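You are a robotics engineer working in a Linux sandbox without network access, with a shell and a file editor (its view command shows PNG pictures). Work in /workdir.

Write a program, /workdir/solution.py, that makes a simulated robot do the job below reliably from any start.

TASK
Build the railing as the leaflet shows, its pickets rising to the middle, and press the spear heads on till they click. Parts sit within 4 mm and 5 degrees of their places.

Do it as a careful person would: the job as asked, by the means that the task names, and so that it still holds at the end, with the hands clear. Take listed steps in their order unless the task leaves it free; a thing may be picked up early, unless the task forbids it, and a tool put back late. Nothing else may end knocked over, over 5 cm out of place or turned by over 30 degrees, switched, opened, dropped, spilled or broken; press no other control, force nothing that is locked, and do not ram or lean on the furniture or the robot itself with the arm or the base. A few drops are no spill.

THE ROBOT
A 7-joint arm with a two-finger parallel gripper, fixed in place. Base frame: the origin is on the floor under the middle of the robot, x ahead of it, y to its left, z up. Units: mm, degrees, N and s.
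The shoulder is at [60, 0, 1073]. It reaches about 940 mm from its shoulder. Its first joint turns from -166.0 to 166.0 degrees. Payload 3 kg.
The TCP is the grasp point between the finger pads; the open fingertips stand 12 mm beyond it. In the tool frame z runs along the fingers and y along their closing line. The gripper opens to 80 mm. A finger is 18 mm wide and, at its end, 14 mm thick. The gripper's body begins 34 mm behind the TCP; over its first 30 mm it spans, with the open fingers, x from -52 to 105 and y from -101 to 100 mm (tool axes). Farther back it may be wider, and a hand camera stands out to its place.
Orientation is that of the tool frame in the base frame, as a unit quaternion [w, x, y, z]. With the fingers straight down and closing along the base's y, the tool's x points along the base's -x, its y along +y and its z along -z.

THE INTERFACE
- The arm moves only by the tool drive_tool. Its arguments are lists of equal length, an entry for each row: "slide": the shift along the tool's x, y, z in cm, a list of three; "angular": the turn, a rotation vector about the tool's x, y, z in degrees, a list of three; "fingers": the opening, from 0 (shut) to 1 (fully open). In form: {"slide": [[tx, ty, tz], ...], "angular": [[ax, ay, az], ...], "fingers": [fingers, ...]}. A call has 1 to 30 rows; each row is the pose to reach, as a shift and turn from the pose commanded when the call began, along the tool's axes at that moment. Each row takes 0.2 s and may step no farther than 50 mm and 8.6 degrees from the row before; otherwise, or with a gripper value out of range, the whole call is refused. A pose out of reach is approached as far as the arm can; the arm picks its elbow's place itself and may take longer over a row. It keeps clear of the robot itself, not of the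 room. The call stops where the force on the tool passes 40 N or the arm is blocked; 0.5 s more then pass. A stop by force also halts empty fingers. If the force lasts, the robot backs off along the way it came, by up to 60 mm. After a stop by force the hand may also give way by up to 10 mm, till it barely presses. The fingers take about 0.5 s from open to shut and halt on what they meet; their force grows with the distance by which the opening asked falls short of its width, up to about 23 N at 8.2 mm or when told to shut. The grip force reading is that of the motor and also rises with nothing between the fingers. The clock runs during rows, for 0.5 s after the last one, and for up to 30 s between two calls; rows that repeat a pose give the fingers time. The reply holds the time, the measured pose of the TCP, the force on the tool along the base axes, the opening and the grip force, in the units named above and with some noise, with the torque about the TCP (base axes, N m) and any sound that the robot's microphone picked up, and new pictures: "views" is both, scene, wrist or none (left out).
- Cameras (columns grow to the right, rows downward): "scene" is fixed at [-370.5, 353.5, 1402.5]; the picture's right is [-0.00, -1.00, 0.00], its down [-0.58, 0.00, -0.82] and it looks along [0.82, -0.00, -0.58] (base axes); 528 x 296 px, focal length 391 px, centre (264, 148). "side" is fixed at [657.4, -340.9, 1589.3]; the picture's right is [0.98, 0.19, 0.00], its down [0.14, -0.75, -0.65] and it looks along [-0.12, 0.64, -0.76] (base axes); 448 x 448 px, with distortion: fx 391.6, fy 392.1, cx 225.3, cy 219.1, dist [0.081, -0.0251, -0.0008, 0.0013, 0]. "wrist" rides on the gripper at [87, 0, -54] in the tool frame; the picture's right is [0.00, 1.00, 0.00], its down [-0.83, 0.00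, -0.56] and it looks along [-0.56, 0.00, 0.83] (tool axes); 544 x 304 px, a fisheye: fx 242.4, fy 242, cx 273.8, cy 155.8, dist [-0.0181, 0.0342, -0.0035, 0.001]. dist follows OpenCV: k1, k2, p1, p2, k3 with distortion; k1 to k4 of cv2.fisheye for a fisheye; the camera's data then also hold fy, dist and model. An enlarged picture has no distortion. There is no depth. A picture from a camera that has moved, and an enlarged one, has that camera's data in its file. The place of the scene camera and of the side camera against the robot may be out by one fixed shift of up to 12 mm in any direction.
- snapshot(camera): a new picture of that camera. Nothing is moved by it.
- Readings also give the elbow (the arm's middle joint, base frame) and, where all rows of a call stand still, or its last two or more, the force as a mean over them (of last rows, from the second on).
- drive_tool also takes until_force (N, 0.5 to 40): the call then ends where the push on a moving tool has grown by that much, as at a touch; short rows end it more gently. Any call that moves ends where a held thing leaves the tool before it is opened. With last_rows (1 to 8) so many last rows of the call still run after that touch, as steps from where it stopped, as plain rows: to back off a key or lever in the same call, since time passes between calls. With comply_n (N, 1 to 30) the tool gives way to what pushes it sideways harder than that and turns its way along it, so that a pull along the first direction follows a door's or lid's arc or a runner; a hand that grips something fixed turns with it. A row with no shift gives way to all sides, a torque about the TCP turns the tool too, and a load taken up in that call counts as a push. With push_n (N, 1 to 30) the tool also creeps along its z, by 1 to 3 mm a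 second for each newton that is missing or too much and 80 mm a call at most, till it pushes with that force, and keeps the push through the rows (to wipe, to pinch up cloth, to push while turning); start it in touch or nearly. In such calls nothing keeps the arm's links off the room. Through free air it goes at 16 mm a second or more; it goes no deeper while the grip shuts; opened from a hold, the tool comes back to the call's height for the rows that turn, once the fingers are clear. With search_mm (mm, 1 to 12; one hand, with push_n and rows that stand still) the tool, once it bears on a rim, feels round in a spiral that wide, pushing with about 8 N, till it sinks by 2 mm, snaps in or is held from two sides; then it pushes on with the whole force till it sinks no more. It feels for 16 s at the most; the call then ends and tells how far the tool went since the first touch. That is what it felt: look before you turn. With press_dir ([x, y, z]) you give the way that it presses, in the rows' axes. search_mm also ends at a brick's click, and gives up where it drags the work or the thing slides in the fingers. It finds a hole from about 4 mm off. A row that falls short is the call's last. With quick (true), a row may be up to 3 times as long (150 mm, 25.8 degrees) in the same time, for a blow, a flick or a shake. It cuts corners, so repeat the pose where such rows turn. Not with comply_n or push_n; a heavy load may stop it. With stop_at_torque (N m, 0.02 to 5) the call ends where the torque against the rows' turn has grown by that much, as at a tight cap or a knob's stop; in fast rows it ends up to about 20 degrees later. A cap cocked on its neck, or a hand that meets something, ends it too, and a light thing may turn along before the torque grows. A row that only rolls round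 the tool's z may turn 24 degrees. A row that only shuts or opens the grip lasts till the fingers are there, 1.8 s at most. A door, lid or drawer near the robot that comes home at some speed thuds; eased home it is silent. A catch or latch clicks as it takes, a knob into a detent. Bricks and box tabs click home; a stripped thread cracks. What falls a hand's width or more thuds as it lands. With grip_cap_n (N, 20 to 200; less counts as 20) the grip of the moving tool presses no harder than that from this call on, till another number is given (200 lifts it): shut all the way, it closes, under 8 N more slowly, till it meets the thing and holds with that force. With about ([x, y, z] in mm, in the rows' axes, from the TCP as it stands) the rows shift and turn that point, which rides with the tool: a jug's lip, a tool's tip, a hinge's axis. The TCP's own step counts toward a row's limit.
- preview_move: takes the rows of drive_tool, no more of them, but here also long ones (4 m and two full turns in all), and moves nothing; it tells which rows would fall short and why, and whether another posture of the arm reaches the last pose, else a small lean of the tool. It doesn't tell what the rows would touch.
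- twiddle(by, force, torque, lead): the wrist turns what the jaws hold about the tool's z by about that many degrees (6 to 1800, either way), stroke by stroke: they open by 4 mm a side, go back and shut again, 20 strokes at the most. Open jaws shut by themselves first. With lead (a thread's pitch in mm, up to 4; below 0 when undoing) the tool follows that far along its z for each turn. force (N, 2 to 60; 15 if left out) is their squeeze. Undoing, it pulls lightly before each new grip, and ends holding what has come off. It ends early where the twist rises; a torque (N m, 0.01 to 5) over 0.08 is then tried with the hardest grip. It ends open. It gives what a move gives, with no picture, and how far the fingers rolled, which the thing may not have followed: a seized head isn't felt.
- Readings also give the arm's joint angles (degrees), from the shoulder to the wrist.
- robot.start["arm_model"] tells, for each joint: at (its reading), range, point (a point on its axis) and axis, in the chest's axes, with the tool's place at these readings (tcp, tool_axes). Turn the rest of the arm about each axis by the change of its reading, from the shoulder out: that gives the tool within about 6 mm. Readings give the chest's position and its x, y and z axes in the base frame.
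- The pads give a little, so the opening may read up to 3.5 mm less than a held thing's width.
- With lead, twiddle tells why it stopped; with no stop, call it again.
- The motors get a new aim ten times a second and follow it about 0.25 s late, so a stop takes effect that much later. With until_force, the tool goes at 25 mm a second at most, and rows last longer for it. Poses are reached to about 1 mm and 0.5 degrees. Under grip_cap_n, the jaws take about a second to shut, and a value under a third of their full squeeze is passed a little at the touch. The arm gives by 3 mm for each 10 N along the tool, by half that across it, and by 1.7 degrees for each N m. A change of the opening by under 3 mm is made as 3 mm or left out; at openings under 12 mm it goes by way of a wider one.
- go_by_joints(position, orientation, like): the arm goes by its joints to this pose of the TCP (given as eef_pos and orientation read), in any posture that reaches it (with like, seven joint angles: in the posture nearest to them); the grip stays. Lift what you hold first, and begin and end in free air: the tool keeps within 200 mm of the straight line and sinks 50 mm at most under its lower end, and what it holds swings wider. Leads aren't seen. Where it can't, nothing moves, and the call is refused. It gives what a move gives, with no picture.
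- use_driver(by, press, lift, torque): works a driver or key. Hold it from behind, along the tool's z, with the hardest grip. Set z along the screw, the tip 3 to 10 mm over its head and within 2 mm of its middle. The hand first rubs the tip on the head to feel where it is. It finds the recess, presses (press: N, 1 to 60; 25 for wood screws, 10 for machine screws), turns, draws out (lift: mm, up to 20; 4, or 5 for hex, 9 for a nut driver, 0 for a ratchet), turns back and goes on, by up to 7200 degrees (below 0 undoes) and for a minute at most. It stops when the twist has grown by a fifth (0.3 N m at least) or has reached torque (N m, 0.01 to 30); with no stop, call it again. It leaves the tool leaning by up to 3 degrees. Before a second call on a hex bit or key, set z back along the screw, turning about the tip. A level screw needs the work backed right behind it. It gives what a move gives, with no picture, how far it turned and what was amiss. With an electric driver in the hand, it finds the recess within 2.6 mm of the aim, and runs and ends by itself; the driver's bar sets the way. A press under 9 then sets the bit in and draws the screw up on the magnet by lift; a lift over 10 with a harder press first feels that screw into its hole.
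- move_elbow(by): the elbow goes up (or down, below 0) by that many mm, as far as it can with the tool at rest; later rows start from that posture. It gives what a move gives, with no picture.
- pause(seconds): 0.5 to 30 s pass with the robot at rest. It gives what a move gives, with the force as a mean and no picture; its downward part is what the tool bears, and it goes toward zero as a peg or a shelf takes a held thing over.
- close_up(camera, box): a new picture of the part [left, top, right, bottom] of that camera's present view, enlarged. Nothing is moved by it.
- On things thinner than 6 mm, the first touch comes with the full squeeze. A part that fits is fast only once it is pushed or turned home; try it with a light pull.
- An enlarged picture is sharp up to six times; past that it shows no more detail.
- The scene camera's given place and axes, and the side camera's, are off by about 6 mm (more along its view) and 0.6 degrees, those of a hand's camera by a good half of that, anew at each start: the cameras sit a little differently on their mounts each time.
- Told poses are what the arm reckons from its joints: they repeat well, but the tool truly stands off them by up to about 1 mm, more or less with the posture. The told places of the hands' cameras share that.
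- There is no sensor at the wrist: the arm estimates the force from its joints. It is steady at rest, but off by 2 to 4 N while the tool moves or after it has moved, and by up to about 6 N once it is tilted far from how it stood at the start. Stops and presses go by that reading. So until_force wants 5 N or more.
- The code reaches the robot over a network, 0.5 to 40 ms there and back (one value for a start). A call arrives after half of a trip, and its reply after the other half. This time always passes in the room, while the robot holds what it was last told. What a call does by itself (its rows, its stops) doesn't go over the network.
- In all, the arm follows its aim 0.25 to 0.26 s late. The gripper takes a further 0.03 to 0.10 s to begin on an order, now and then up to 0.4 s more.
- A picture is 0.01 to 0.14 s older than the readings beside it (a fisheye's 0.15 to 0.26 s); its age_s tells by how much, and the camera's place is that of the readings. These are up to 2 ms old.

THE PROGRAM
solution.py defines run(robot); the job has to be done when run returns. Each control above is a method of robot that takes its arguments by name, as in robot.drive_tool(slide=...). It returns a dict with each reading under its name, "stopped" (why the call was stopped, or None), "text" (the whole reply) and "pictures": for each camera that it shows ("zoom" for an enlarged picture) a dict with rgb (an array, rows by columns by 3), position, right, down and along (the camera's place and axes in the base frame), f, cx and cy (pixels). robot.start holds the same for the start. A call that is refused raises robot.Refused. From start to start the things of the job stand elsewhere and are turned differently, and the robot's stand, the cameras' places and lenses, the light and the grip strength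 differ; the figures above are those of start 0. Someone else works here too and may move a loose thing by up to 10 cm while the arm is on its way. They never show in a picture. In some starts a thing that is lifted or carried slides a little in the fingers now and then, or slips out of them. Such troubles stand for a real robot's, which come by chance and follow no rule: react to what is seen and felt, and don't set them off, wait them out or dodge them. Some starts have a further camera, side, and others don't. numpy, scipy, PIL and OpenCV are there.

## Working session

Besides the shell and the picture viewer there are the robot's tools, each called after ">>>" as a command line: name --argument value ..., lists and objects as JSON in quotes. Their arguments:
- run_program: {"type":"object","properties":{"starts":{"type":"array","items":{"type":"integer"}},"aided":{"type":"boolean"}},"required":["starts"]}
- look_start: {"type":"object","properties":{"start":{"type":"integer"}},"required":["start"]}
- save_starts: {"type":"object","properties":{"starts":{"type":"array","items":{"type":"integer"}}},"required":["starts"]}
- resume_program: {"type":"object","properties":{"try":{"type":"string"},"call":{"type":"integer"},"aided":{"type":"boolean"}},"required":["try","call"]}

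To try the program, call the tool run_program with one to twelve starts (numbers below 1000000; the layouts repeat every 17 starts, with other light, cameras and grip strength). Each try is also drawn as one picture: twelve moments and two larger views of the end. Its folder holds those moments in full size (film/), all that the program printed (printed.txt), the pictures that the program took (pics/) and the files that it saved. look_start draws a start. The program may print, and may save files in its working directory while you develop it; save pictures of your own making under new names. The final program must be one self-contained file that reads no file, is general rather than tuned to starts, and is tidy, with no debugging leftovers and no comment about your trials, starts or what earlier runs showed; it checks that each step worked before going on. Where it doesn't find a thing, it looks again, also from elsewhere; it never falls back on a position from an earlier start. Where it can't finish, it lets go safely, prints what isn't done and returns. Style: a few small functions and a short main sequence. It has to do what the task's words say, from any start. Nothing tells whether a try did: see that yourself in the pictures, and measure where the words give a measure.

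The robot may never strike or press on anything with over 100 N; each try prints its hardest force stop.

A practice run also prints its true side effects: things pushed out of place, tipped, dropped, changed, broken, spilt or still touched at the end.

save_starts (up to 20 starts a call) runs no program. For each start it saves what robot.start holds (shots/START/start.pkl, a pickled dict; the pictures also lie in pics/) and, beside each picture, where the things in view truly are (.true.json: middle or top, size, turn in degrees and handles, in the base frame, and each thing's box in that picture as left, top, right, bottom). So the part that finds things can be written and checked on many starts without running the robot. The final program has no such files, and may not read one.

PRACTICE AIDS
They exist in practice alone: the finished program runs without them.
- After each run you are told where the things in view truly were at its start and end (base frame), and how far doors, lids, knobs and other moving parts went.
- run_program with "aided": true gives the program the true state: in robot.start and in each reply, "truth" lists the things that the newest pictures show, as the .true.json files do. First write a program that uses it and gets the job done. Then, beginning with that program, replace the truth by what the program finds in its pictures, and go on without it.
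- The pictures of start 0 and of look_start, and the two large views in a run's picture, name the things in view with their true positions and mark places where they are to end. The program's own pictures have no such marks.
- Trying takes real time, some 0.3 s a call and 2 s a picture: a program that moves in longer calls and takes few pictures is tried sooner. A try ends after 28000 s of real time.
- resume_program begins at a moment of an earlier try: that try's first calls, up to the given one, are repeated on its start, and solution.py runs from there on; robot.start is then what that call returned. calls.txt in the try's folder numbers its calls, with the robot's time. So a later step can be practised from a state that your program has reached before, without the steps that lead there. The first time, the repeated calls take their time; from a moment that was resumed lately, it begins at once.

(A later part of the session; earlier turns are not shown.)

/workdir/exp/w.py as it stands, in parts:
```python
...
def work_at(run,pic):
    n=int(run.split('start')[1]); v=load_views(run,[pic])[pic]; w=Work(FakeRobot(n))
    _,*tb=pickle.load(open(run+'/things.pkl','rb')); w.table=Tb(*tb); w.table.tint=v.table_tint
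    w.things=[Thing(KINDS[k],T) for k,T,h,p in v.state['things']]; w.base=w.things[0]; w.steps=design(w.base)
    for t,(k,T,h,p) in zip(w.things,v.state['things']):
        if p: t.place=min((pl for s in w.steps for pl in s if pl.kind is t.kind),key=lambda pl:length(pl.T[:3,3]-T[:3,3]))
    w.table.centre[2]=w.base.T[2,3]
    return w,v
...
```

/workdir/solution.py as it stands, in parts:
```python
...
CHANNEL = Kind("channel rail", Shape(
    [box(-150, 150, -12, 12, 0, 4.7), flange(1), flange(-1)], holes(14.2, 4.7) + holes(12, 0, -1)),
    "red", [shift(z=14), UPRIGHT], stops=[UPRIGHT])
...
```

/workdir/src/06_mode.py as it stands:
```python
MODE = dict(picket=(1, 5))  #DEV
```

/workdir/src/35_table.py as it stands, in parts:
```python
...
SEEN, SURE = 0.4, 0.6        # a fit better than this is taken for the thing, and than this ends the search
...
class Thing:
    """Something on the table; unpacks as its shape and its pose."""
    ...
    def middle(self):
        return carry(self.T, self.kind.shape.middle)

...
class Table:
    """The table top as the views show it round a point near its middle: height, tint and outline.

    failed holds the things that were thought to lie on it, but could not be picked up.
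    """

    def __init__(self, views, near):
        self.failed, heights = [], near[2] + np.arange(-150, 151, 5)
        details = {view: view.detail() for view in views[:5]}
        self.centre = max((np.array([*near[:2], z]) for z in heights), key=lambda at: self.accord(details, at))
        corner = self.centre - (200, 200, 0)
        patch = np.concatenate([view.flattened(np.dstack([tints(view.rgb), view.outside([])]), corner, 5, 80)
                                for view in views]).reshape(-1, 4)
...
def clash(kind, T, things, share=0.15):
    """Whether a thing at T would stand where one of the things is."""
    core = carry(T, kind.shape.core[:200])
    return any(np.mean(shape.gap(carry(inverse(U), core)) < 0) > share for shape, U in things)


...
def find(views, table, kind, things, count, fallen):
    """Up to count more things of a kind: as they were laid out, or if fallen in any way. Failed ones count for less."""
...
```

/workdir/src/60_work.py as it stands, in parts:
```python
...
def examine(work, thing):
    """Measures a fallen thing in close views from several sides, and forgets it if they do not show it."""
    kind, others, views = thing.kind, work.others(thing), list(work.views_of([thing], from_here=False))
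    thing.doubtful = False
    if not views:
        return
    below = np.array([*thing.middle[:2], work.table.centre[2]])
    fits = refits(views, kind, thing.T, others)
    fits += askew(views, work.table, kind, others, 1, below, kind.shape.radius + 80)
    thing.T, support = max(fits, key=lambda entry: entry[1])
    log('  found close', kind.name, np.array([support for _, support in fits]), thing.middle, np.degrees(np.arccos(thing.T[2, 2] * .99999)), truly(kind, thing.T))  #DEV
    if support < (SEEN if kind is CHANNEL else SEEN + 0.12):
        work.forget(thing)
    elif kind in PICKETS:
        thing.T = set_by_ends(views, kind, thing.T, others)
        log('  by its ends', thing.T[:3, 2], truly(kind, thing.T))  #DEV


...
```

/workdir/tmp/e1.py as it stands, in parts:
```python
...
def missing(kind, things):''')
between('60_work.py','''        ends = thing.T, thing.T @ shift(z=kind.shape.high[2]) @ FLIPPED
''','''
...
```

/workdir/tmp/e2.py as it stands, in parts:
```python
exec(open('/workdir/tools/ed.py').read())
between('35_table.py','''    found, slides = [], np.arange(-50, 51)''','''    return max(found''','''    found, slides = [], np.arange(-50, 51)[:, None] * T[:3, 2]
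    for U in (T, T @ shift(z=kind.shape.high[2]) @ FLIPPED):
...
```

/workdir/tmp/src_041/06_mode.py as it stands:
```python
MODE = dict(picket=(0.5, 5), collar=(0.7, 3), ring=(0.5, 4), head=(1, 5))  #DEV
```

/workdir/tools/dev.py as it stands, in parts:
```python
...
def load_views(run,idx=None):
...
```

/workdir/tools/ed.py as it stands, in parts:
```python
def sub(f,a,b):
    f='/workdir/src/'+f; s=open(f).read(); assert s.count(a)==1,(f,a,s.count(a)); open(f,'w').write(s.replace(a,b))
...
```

View /workdir/tmp/a.png

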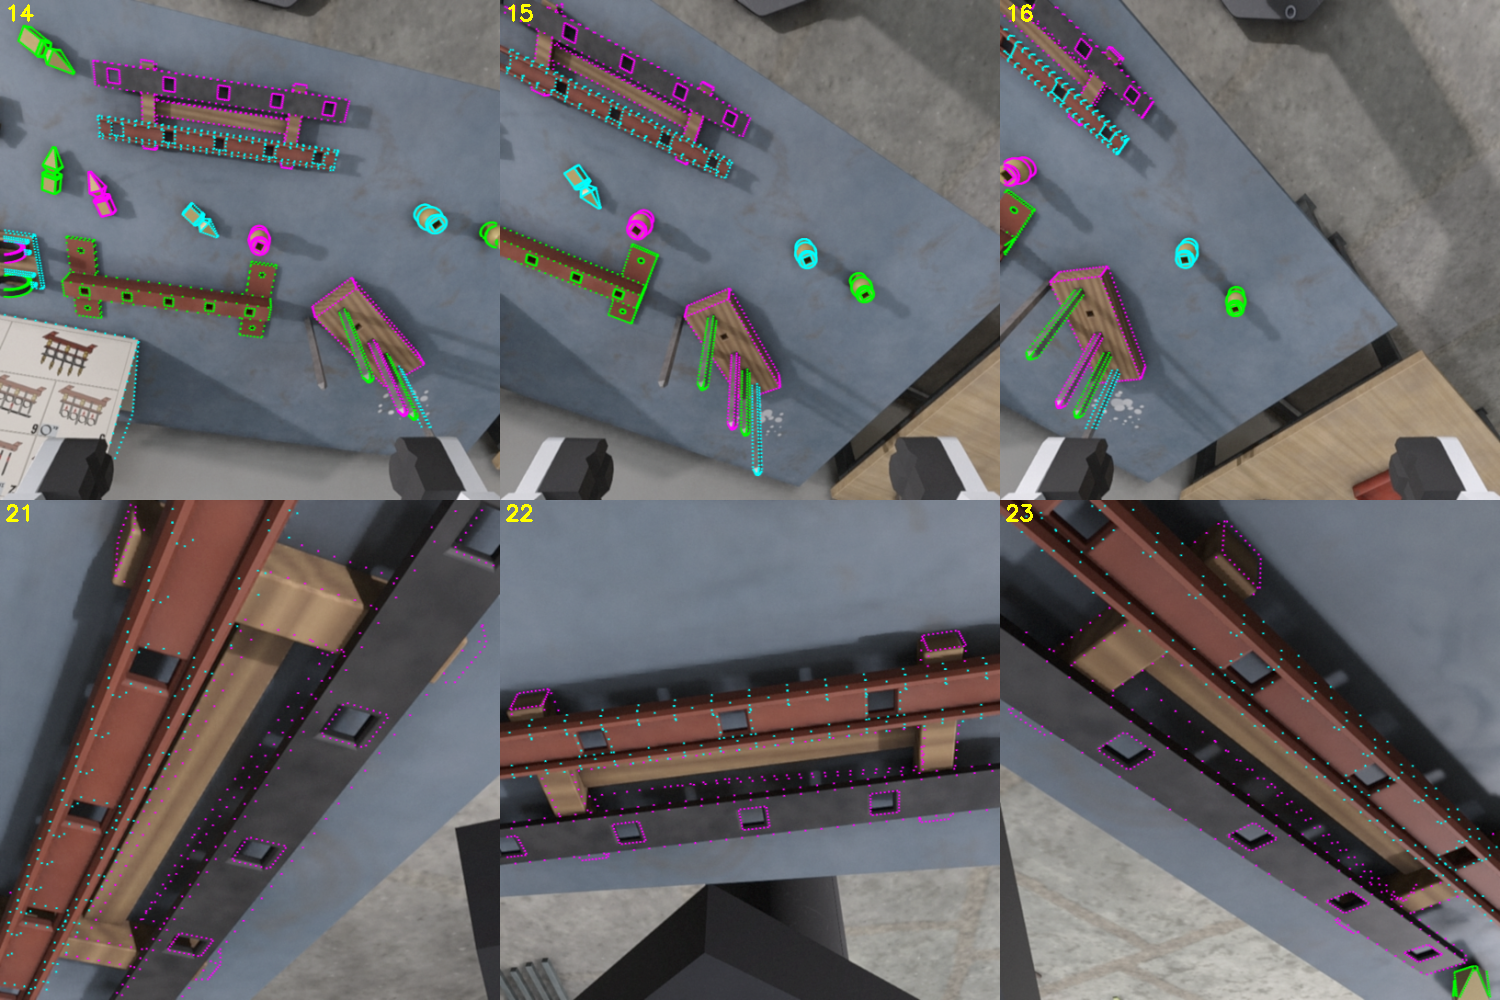

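```bash
cd /workdir && cat > tmp/e3.py <<'EOF'
exec(open('/workdir/tools/ed.py').read())
sub('60_work.py','''    below = np.array([*thing.middle[:2], work.table.centre[2]])
''','''    was, below = Thing(kind, thing.T), np.array([*thing.middle[:2], work.table.centre[2]])
''')
sub('60_work.py','''    if support < (SEEN if kind is CHANNEL else SEEN + 0.12):
''','''    if not clash(kind, thing.T, [was]):
        work.table.failed.append(was)
    if support < (SEEN if kind is CHANNEL else SEEN + 0.12):
''')
sub('35_table.py','''    failed holds the things that were thought to lie on it, but could not be picked up.
''','''    failed holds the things that were thought to lie on it, but were not there or could not be picked up.
''')
EOF
python tmp/e3.py; sed -n 130,152p src/60_work.py | cut -c1-140; cat > exp/p160b.py <<'EOF'
exec(open('/workdir/exp/w.py').read())
run='/workdir/runs/042_start160'
views=[v for v in load_views(run,range(36,45)) if v is not None]
w,v=work_at(run,21)
was=[t for t in w.things if t.kind is SHORT and t.middle[2]<760]
w,v=work_at(run,44); w.table.failed=was
things=[t for t in w.things if t.kind is not SHORT or t.place]
print([t.middle for t in was],[t.middle for t in find(views,w.table,SHORT,things,1,True)])
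EOF
export OMP_NUM_THREADS=1 OPENBLAS_NUM_THREADS=1; python exp/p160b.py; echo 'MODE = dict()  #DEV' > src/06_mode.py; bash tools/build.sh final; awk 'length>120' solution.py | head; grep -n "DEV\|log(\|inject\|pickle\|open(" solution.py | head; python -c "import ast;ast.parse(open('solution.py').read())"; cp -r src tmp/src_043
```

```text
    take_stock(views, work.table, work.things, fallen=True)
    note_things(work)  #DEV


def examine(work, thing):
    """Measures a fallen thing in close views from several sides, and forgets it if they do not show it."""
    kind, others, views = thing.kind, work.others(thing), list(work.views_of([thing], from_here=False))
    thing.doubtful = False
    if not views:
        return
    was, below = Thing(kind, thing.T), np.array([*thing.middle[:2], work.table.centre[2]])
    fits = refits(views, kind, thing.T, others)
    fits += askew(views, work.table, kind, others, 1, below, kind.shape.radius + 80)
    thing.T, support = max(fits, key=lambda entry: entry[1])
    log('  found close', kind.name, np.array([support for _, support in fits]), thing.middle, np.degrees(np.arccos(thing.T[2, 2] * .99999)),
    if not clash(kind, thing.T, [was]):
        work.table.failed.append(was)
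    if support < (SEEN if kind is CHANNEL else SEEN + 0.12):
        work.forget(thing)
    elif kind in PICKETS:
        thing.T = set_by_ends(views, kind, thing.T, others)
        log('  by its ends', thing.T[:3, 2], truly(kind, thing.T))  #DEV

[array([293.29, 292.24, 744.33])] [array([360.88, 628.48, 826.  ])]
1857 solution.py
328:# For each shade of a colour: log(R/G), log(B/G) and log(G) against the table top's own, and how widely each scatters
339:    r, g, b = np.log(cv2.GaussianBlur(rgb.astype(np.float32), (0, 0), 1.0) + 4).transpose(2, 0, 1)
```

>>> run_program --starts '[161,162,163,164,165,166,167,168]' --aided false

```text
start 161: the program ran to its end; ended at 953 s after 551 calls; force stops 0; side effects: none; picture: runs/043_start161/film.png
truly, at the start (base frame, mm): bottom rail middle [386.0, 490.0, 759.0], turned -49.0 degrees; short picket middle [229.0, 838.0, 830.0], turned -45.0 degrees; medium picket middle [318.0, 749.0, 840.0], turned -45.0 degrees; long picket middle [199.0, 868.0, 850.0], turned -45.0 degrees; medium picket middle [258.0, 808.0, 840.0], turned -45.0 degrees; short picket middle [288.0, 779.0, 830.0], turned -45.0 degrees; cast collar middle [156.0, 779.0, 765.0], turned 95.0 degrees; cast collar middle [207.0, 644.0, 765.0], turned -54.0 degrees; cast collar middle [70.0, 562.0, 765.0], turned 148.0 degrees; channel rail middle [237.0, 461.0, 759.0], turned -46.0 degrees; flat rail middle [196.0, 422.0, 756.0], turned -46.0 degrees; iron ring middle [604.0, 395.0, 774.0], turned -67.0 degrees; iron ring middle [656.0, 417.0, 774.0], turned -67.0 degrees; iron ring middle [637.0, 318.0, 774.0], turned -67.0 degrees; iron ring middle [688.0, 339.0, 774.0], turned -67.0 degrees; spear head middle [477.0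, 265.0, 749.0], turned 21.0 degrees
truly, at the end (base frame, mm): bottom rail middle [386.0, 490.0, 759.0], turned -49.0 degrees; short picket middle [471.0, 394.0, 837.0], turned 42.0 degrees; medium picket middle [344.0, 538.0, 847.0], turned 41.0 degrees; long picket middle [386.0, 490.0, 857.0], turned 41.0 degrees; medium picket middle [429.0, 442.0, 847.0], turned 41.0 degrees; short picket middle [302.0, 586.0, 837.0], turned -49.0 degrees; cast collar middle [471.0, 393.0, 803.0], turned -138.0 degrees; cast collar middle [387.0, 490.0, 803.0], turned -49.0 degrees; cast collar middle [302.0, 586.0, 803.0], turned 41.0 degrees; channel rail middle [387.0, 490.0, 833.0], turned 131.0 degrees; flat rail middle [387.0, 490.0, 887.0], turned -49.0 degrees; iron ring middle [407.0, 467.0, 859.0], turned 132.0 degrees; iron ring middle [451.0, 417.0, 859.0], turned 132.0 degrees; iron ring middle [323.0, 562.0, 859.0], turned -49.0 degrees; iron ring middle [364.0, 515.0, 859.0], turned 130.0 degrees; spear head middle [471.0, 393.0, 931.0], turned -48.0 degrees

start 162: the program ran to its end; ended at 1035 s after 585 calls; force stops 0; side effects: none; picture: runs/043_start162/film.png
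truly, at the start (base frame, mm): bottom rail middle [583.0, 164.0, 759.0], turned -88.0 degrees; short picket middle [615.0, 604.0, 830.0], turned -111.0 degrees; medium picket middle [570.0, 486.0, 840.0], turned -111.0 degrees; long picket middle [630.0, 643.0, 850.0], turned -111.0 degrees; medium picket middle [600.0, 565.0, 840.0], turned -111.0 degrees; short picket middle [585.0, 525.0, 830.0], turned -111.0 degrees; cast collar middle [387.0, 520.0, 765.0], turned -6.0 degrees; cast collar middle [375.0, 423.0, 765.0], turned 40.0 degrees; cast collar middle [732.0, 249.0, 765.0], turned -148.0 degrees; channel rail middle [461.0, 208.0, 759.0], turned -93.0 degrees; flat rail middle [405.0, 211.0, 756.0], turned -93.0 degrees; iron ring middle [597.0, -62.0, 774.0], turned -87.0 degrees; iron ring middle [653.0, -58.0, 774.0], turned -87.0 degrees; iron ring middle [602.0, -145.0, 774.0], turned -87.0 degrees; iron ring middle [658.0, -142.0, 774.0], turned -87.0 degrees; spear head middle [715.0, 0.0, 749.0], turned 111.0 degrees
truly, at the end (base frame, mm): bottom rail middle [583.0, 164.0, 759.0], turned -88.0 degrees; short picket middle [588.0, 37.0, 837.0], turned -88.0 degrees; medium picket middle [580.0, 229.0, 847.0], turned -86.0 degrees; long picket middle [583.0, 165.0, 857.0], turned -87.0 degrees; medium picket middle [585.0, 101.0, 847.0], turned -177.0 degrees; short picket middle [577.0, 292.0, 837.0], turned -88.0 degrees; cast collar middle [577.0, 292.0, 803.0], turned 2.0 degrees; cast collar middle [582.0, 165.0, 803.0], turned 5.0 degrees; cast collar middle [589.0, 36.0, 803.0], turned -88.0 degrees; channel rail middle [583.0, 165.0, 833.0], turned -87.0 degrees; flat rail middle [583.0, 165.0, 887.0], turned -87.0 degrees;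 iron ring middle [584.0, 134.0, 859.0], turned -88.0 degrees; iron ring middle [587.0, 68.0, 859.0], turned 92.0 degrees; iron ring middle [579.0, 261.0, 859.0], turned 94.0 degrees; iron ring middle [582.0, 197.0, 859.0], turned 93.0 degrees; spear head middle [582.0, 165.0, 971.0], turned -178.0 degrees

start 163: the program ran to its end; ended at 976 s after 576 calls; force stops 0; side effects: none; picture: runs/043_start163/film.png
truly, at the start (base frame, mm): bottom rail middle [731.0, 43.0, 759.0], turned 95.0 degrees; short picket middle [750.0, 420.0, 830.0], turned -77.0 degrees; medium picket middle [778.0, 297.0, 840.0], turned -77.0 degrees; long picket middle [740.0, 461.0, 850.0], turned -77.0 degrees; medium picket middle [759.0, 379.0, 840.0], turned -77.0 degrees; short picket middle [769.0, 338.0, 830.0], turned -77.0 degrees; cast collar middle [582.0, 558.0, 765.0], turned -80.0 degrees; cast collar middle [644.0, 332.0, 765.0], turned -103.0 degrees; cast collar middle [574.0, 467.0, 765.0], turned 149.0 degrees; channel rail middle [532.0, 148.0, 759.0], turned -92.0 degrees; flat rail middle [476.0, 150.0, 756.0], turned -92.0 degrees; iron ring middle [689.0, -197.0, 774.0], turned -107.0 degrees; iron ring middle [743.0, -213.0, 774.0], turned -107.0 degrees; iron ring middle [665.0, -278.0, 774.0], turned -107.0 degrees; iron ring middle [719.0, -294.0, 774.0], turned -107.0 degrees; spear head middle [595.0, -4.0, 749.0], turned -30.0 degrees
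truly, at the end (base frame, mm): bottom rail middle [731.0, 43.0, 759.0], turned 95.0 degrees; short picket middle [720.0, 170.0, 837.0], turned 5.0 degrees; medium picket middle [736.0, -21.0, 847.0], turned 5.0 degrees; long picket middle [731.0, 43.0, 857.0], turned 5.0 degrees; medium picket middle [725.0, 106.0, 847.0], turned -85.0 degrees; short picket middle [742.0, -85.0, 837.0], turned -174.0 degrees; cast collar middle [731.0, 43.0, 803.0], turned 95.0 degrees; cast collar middle [720.0, 171.0, 803.0], turned -85.0 degrees; cast collar middle [742.0, -84.0, 803.0], turned 96.0 degrees; channel rail middle [731.0, 43.0, 833.0], turned -85.0 degrees; flat rail middle [731.0, 42.0, 887.0], turned -85.0 degrees; iron ring middle [734.0, 11.0, 859.0], turned 95.0 degrees; iron ring middle [728.0, 74.0, 859.0], turned -85.0 degrees; iron ring middle [740.0, -52.0, 859.0], turned -84.0 degrees; iron ring middle [722.0, 139.0, 859.0], turned -85.0 degrees; spear head middle [736.0, -21.0, 951.0], turned -175.0 degrees

start 164: the program ran to its end; ended at 964 s after 567 calls; force stops 0; side effects: none; picture: runs/043_start164/film.png
truly, at the start (base frame, mm): bottom rail middle [558.0, 582.0, 759.0], turned -137.0 degrees; short picket middle [315.0, 710.0, 830.0], turned -58.0 degrees; medium picket middle [383.0, 603.0, 840.0], turned -58.0 degrees; long picket middle [293.0, 745.0, 850.0], turned -58.0 degrees; medium picket middle [338.0, 674.0, 840.0], turned -58.0 degrees; short picket middle [360.0, 639.0, 830.0], turned -58.0 degrees; cast collar middle [188.0, 626.0, 765.0], turned -72.0 degrees; cast collar middle [277.0, 546.0, 765.0], turned 16.0 degrees; cast collar middle [433.0, 744.0, 765.0], turned 77.0 degrees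; channel rail middle [467.0, 374.0, 759.0], turned -47.0 degrees; flat rail middle [426.0, 336.0, 756.0], turned -47.0 degrees; iron ring middle [757.0, 307.0, 774.0], turned -45.0 degrees; iron ring middle [796.0, 346.0, 774.0], turned -45.0 degrees; iron ring middle [816.0, 247.0, 774.0], turned -45.0 degrees; iron ring middle [856.0, 287.0, 774.0], turned -45.0 degrees; spear head middle [623.0, 98.0, 749.0], turned 137.0 degrees
truly, at the end (base frame, mm): bottom rail middle [558.0, 582.0, 759.0], turned -137.0 degrees; short picket middle [465.0, 494.0, 837.0], turned -137.0 degrees; medium picket middle [605.0, 626.0, 847.0], turned -137.0 degrees; long picket middle [559.0, 581.0, 857.0], turned -47.0 degrees; medium picket middle [512.0, 538.0, 847.0], turned -137.0 degrees; short picket middle [652.0, 670.0, 837.0], turned -47.0 degrees; cast collar middle [651.0, 669.0, 803.0], turned -47.0 degrees; cast collar middle [559.0, 581.0, 803.0], turned -48.0 degrees; cast collar middle [465.0, 494.0, 803.0], turned 133.0 degrees; channel rail middle [558.0, 581.0, 833.0], turned -137.0 degrees; flat rail middle [559.0, 582.0, 887.0], turned -137.0 degrees; iron ring middle [630.0, 648.0, 859.0], turned 43.0 degrees; iron ring middle [536.0, 561.0, 859.0], turned 43.0 degrees; iron ring middle [583.0, 604.0, 859.0], turned -138.0 degrees; iron ring middle [490.0, 516.0, 859.0], turned -136.0 degrees; spear head middle [652.0, 670.0, 931.0], turned 133.0 degrees

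start 165: the program ran to its end; ended at 1136 s after 673 calls; force stops 0; side effects: none; picture: runs/043_start165/film.png
truly, at the start (base frame, mm): bottom rail middle [527.0, 486.0, 759.0], turned -45.0 degrees; short picket middle [304.0, 731.0, 830.0], turned -61.0 degrees; medium picket middle [366.0, 621.0, 840.0], turned -61.0 degrees; long picket middle [283.0, 768.0, 850.0], turned -61.0 degrees; medium picket middle [325.0, 694.0, 840.0], turned -61.0 degrees; short picket middle [345.0, 658.0, 830.0], turned -61.0 degrees; cast collar middle [604.0, 697.0, 765.0], turned -51.0 degrees; cast collar middle [185.0, 538.0, 765.0], turned 117.0 degrees; cast collar middle [162.0, 627.0, 765.0], turned 160.0 degrees; channel rail middle [460.0, 340.0, 759.0], turned -25.0 degrees; flat rail middle [435.0, 290.0, 756.0], turned -25.0 degrees; iron ring middle [671.0, 331.0, 774.0], turned -49.0 degrees; iron ring middle [713.0, 368.0, 774.0], turned -49.0 degrees; iron ring middle [726.0, 268.0, 774.0], turned -49.0 degrees; iron ring middle [768.0, 305.0, 774.0], turned -49.0 degrees; spear head middle [641.0, 52.0, 749.0], turned 171.0 degrees
truly, at the end (base frame, mm): bottom rail middle [527.0, 486.0, 759.0], turned -45.0 degrees; short picket middle [617.0, 395.0, 837.0], turned 135.0 degrees; medium picket middle [481.0, 532.0, 847.0], turned 45.0 degrees; long picket middle [527.0, 486.0, 857.0], turned -45.0 degrees; medium picket middle [572.0, 441.0, 847.0], turned -45.0 degrees; short picket middle [436.0, 577.0, 837.0], turned -45.0 degrees; cast collar middle [526.0, 486.0, 803.0], turned -45.0 degrees; cast collar middle [617.0, 396.0, 803.0], turned 45.0 degrees; cast collar middle [437.0, 577.0, 803.0], turned 134.0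 degrees; channel rail middle [527.0, 486.0, 833.0], turned 135.0 degrees; flat rail middle [527.0, 487.0, 887.0], turned 135.0 degrees; iron ring middle [594.0, 419.0, 859.0], turned -45.0 degrees; iron ring middle [551.0, 463.0, 859.0], turned 135.0 degrees; iron ring middle [459.0, 555.0, 859.0], turned -45.0 degrees; iron ring middle [504.0, 510.0, 859.0], turned -46.0 degrees; spear head middle [616.0, 395.0, 931.0], turned -45.0 degrees

start 166: the program ran to its end; ended at 1097 s after 617 calls; force stops 0; side effects: none; picture: runs/043_start166/film.png
truly, at the start (base frame, mm): bottom rail middle [531.0, 533.0, 759.0], turned -119.0 degrees; short picket middle [351.0, 757.0, 830.0], turned -77.0 degrees; medium picket middle [380.0, 634.0, 840.0], turned -77.0 degrees; long picket middle [342.0, 798.0, 850.0], turned -77.0 degrees; medium picket middle [361.0, 716.0, 840.0], turned -77.0 degrees; short picket middle [370.0, 675.0, 830.0], turned -77.0 degrees; cast collar middle [229.0, 658.0, 765.0], turned 131.0 degrees; cast collar middle [179.0, 712.0, 765.0], turned 97.0 degrees; cast collar middle [149.0, 483.0, 765.0], turned 141.0 degrees; channel rail middle [342.0, 328.0, 759.0], turned -44.0 degrees; flat rail middle [303.0, 288.0, 756.0], turned -44.0 degrees; iron ring middle [618.0, 181.0, 774.0], turned -45.0 degrees; iron ring middle [658.0, 221.0, 774.0], turned -45.0 degrees; iron ring middle [678.0, 122.0, 774.0], turned -45.0 degrees; iron ring middle [717.0, 162.0, 774.0], turned -45.0 degrees; spear head middle [540.0, 190.0, 749.0], turned 52.0 degrees
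truly, at the end (base frame, mm): bottom rail middle [531.0, 533.0, 759.0], turned -119.0 degrees; short picket middle [469.0, 421.0, 837.0], turned -120.0 degrees; medium picket middle [563.0, 589.0, 847.0], turned -119.0 degrees; long picket middle [531.0, 533.0, 857.0], turned -119.0 degrees; medium picket middle [500.0, 477.0, 847.0], turned -119.0 degrees; short picket middle [594.0, 645.0, 837.0], turned -119.0 degrees; cast collar middle [531.0, 533.0, 803.0], turned 150.0 degrees; cast collar middle [594.0, 645.0, 803.0], turned -30.0 degrees; cast collar middle [470.0, 421.0, 803.0], turned -30.0 degrees; channel rail middle [532.0, 533.0, 833.0], turned 61.0 degrees; flat rail middle [532.0, 532.0, 887.0], turned -119.0 degrees; iron ring middle [485.0, 448.0, 859.0], turned -120.0 degrees; iron ring middle [516.0, 505.0, 859.0], turned 61.0 degrees; iron ring middle [579.0, 615.0, 859.0], turned -119.0 degrees; iron ring middle [546.0, 560.0, 859.0], turned -120.0 degrees; spear head middle [594.0, 645.0, 931.0], turned -119.0 degrees

start 167: the program ran to its end; ended at 978 s after 574 calls; force stops 0; side effects: none; picture: runs/043_start167/film.png
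truly, at the start (base frame, mm): bottom rail middle [436.0, 618.0, 759.0], turned 41.0 degrees; short picket middle [101.0, 638.0, 830.0], turned -58.0 degrees; medium picket middle [168.0, 531.0, 840.0], turned -58.0 degrees; long picket middle [79.0, 674.0, 850.0], turned -58.0 degrees; medium picket middle [124.0, 603.0, 840.0], turned -58.0 degrees; short picket middle [146.0, 567.0, 830.0], turned -58.0 degrees; cast collar middle [242.0, 740.0, 765.0], turned 111.0 degrees; cast collar middle [5.0, 554.0, 765.0], turned 55.0 degrees; cast collar middle [246.0, 815.0, 765.0], turned -141.0 degrees; channel rail middle [334.0, 413.0, 759.0], turned -37.0 degrees; flat rail middle [300.0, 369.0, 756.0], turned -37.0 degrees; iron ring middle [546.0, 249.0, 774.0], turned -62.0 degrees; iron ring middle [596.0, 275.0, 774.0], turned -62.0 degrees; iron ring middle [586.0, 175.0, 774.0], turned -62.0 degrees; iron ring middle [635.0, 201.0, 774.0], turned -62.0 degrees; spear head middle [544.0, 550.0, 749.0], turned -1.0 degrees
truly, at the end (base frame, mm): bottom rail middle [436.0, 618.0, 759.0], turned 41.0 degrees; short picket middle [340.0, 534.0, 837.0], turned -139.0 degrees; medium picket middle [388.0, 576.0, 847.0], turned -139.0 degrees; long picket middle [437.0, 618.0, 857.0], turned 132.0 degrees; medium picket middle [484.0, 661.0, 847.0], turned -139.0 degrees; short picket middle [532.0, 703.0, 837.0], turned -139.0 degrees; cast collar middle [437.0, 618.0, 803.0], turned 41.0 degrees; cast collar middle [533.0, 702.0, 803.0], turned -139.0 degrees; cast collar middle [340.0, 533.0, 803.0], turned 131.0 degrees; channel rail middle [437.0, 619.0, 833.0], turned 41.0 degrees; flat rail middle [437.0, 618.0, 887.0], turned -139.0 degrees; iron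 ring middle [363.0, 555.0, 859.0], turned -140.0 degrees; iron ring middle [412.0, 598.0, 859.0], turned 41.0 degrees; iron ring middle [460.0, 639.0, 859.0], turned -138.0 degrees; iron ring middle [508.0, 681.0, 859.0], turned 42.0 degrees; spear head middle [532.0, 702.0, 932.0], turned -49.0 degrees

start 168: the program ran to its end; ended at 1025 s after 591 calls; force stops 0; side effects: none; picture: runs/043_start168/film.png
truly, at the start (base frame, mm): bottom rail middle [640.0, 0.0, 759.0], turned -90.0 degrees; short picket middle [663.0, 384.0, 830.0], turned -95.0 degrees; medium picket middle [653.0, 259.0, 840.0], turned -95.0 degrees; long picket middle [667.0, 426.0, 850.0], turned -95.0 degrees; medium picket middle [660.0, 342.0, 840.0], turned -95.0 degrees; short picket middle [656.0, 301.0, 830.0], turned -95.0 degrees; cast collar middle [780.0, 15.0, 765.0], turned 172.0 degrees; cast collar middle [487.0, 329.0, 765.0], turned -14.0 degrees; cast collar middle [878.0, 335.0, 765.0], turned -67.0 degrees; channel rail middle [476.0, 55.0, 759.0], turned -91.0 degrees; flat rail middle [420.0, 55.0, 756.0], turned -91.0 degrees; iron ring middle [686.0, -265.0, 774.0], turned -101.0 degrees; iron ring middle [741.0, -276.0, 774.0], turned -101.0 degrees; iron ring middle [670.0, -348.0, 774.0], turned -101.0 degrees; iron ring middle [725.0, -358.0, 774.0], turned -101.0 degrees; spear head middle [558.0, -318.0, 749.0], turned 36.0 degrees
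truly, at the end (base frame, mm): bottom rail middle [640.0, 0.0, 759.0], turned -90.0 degrees; short picket middle [640.0, 128.0, 837.0], turned 0.0 degrees; medium picket middle [640.0, -64.0, 847.0], turned 0.0 degrees; long picket middle [640.0, 0.0, 857.0], turned -90.0 degrees; medium picket middle [640.0, 64.0, 847.0], turned -90.0 degrees; short picket middle [640.0, -128.0, 837.0], turned -90.0 degrees; cast collar middle [640.0, 128.0, 803.0], turned -90.0 degrees; cast collar middle [641.0, -128.0, 803.0], turned -90.0 degrees; cast collar middle [640.0, 0.0, 803.0], turned 88.0 degrees; channel rail middle [640.0, 0.0, 833.0], turned 90.0 degrees; flat rail middle [640.0, 0.0, 887.0], turned -90.0 degrees; iron ring middle [640.0, 97.0, 859.0], turned -90.0 degrees; iron ring middle [639.0, 32.0, 859.0], turned 91.0 degrees; iron ring middle [640.0, -95.0, 859.0], turned -89.0 degrees; iron ring middle [640.0, -33.0, 859.0], turned -90.0 degrees; spear head middle [640.0, -64.0, 951.0], turned 0.0 degrees
```

```bash
cd /workdir; wc -c runs/043_start*/printed.txt; rm -f tmp/a.png; python tools/last.py 'runs/043_start*'; cat tools/last.py; grep -c snap runs/043_start*/calls.txt; head -5 runs/043_start161/calls.txt | cut -c1-200
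```

```text
0 runs/043_start161/printed.txt
0 runs/043_start162/printed.txt
0 runs/043_start163/printed.txt
0 runs/043_start164/printed.txt
0 runs/043_start165/printed.txt
0 runs/043_start166/printed.txt
0 runs/043_start167/printed.txt
0 runs/043_start168/printed.txt
0 total
import sys, glob, numpy as np
from PIL import Image, ImageDraw
runs = sorted(glob.glob(sys.argv[1]))
n = 400
cols = 4
M = Image.new("RGB", (cols*n, n*((len(runs)+cols-1)//cols)))
for i, r in enumerate(runs):
    p = sorted(glob.glob(r+"/pics/*zoom*.png"), key=lambda s:int(s.split("/")[-1].split("_")[0]))[-1]
    im = Image.open(p).convert("RGB").resize((n, n), Image.LANCZOS)
    im = Image.fromarray(np.uint8(255*(np.array(im)/255.)**0.7))
    ImageDraw.Draw(im).text((4,4), r.split("/")[-1]+" "+p.split("/")[-1], fill=(255,255,0))
    M.paste(im, (i%cols*n, i//cols*n))
M.save("tmp/a.png")
runs/043_start161/calls.txt:0
runs/043_start162/calls.txt:0
runs/043_start163/calls.txt:0
runs/043_start164/calls.txt:0
runs/043_start165/calls.txt:0
runs/043_start166/calls.txt:0
runs/043_start167/calls.txt:0
runs/043_start168/calls.txt:0
1 2.0 s drive_tool
2 4.3 s go_by_joints
3 5.3 s pause
4 5.3 s close_up
5 6.9 s go_by_joints
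```

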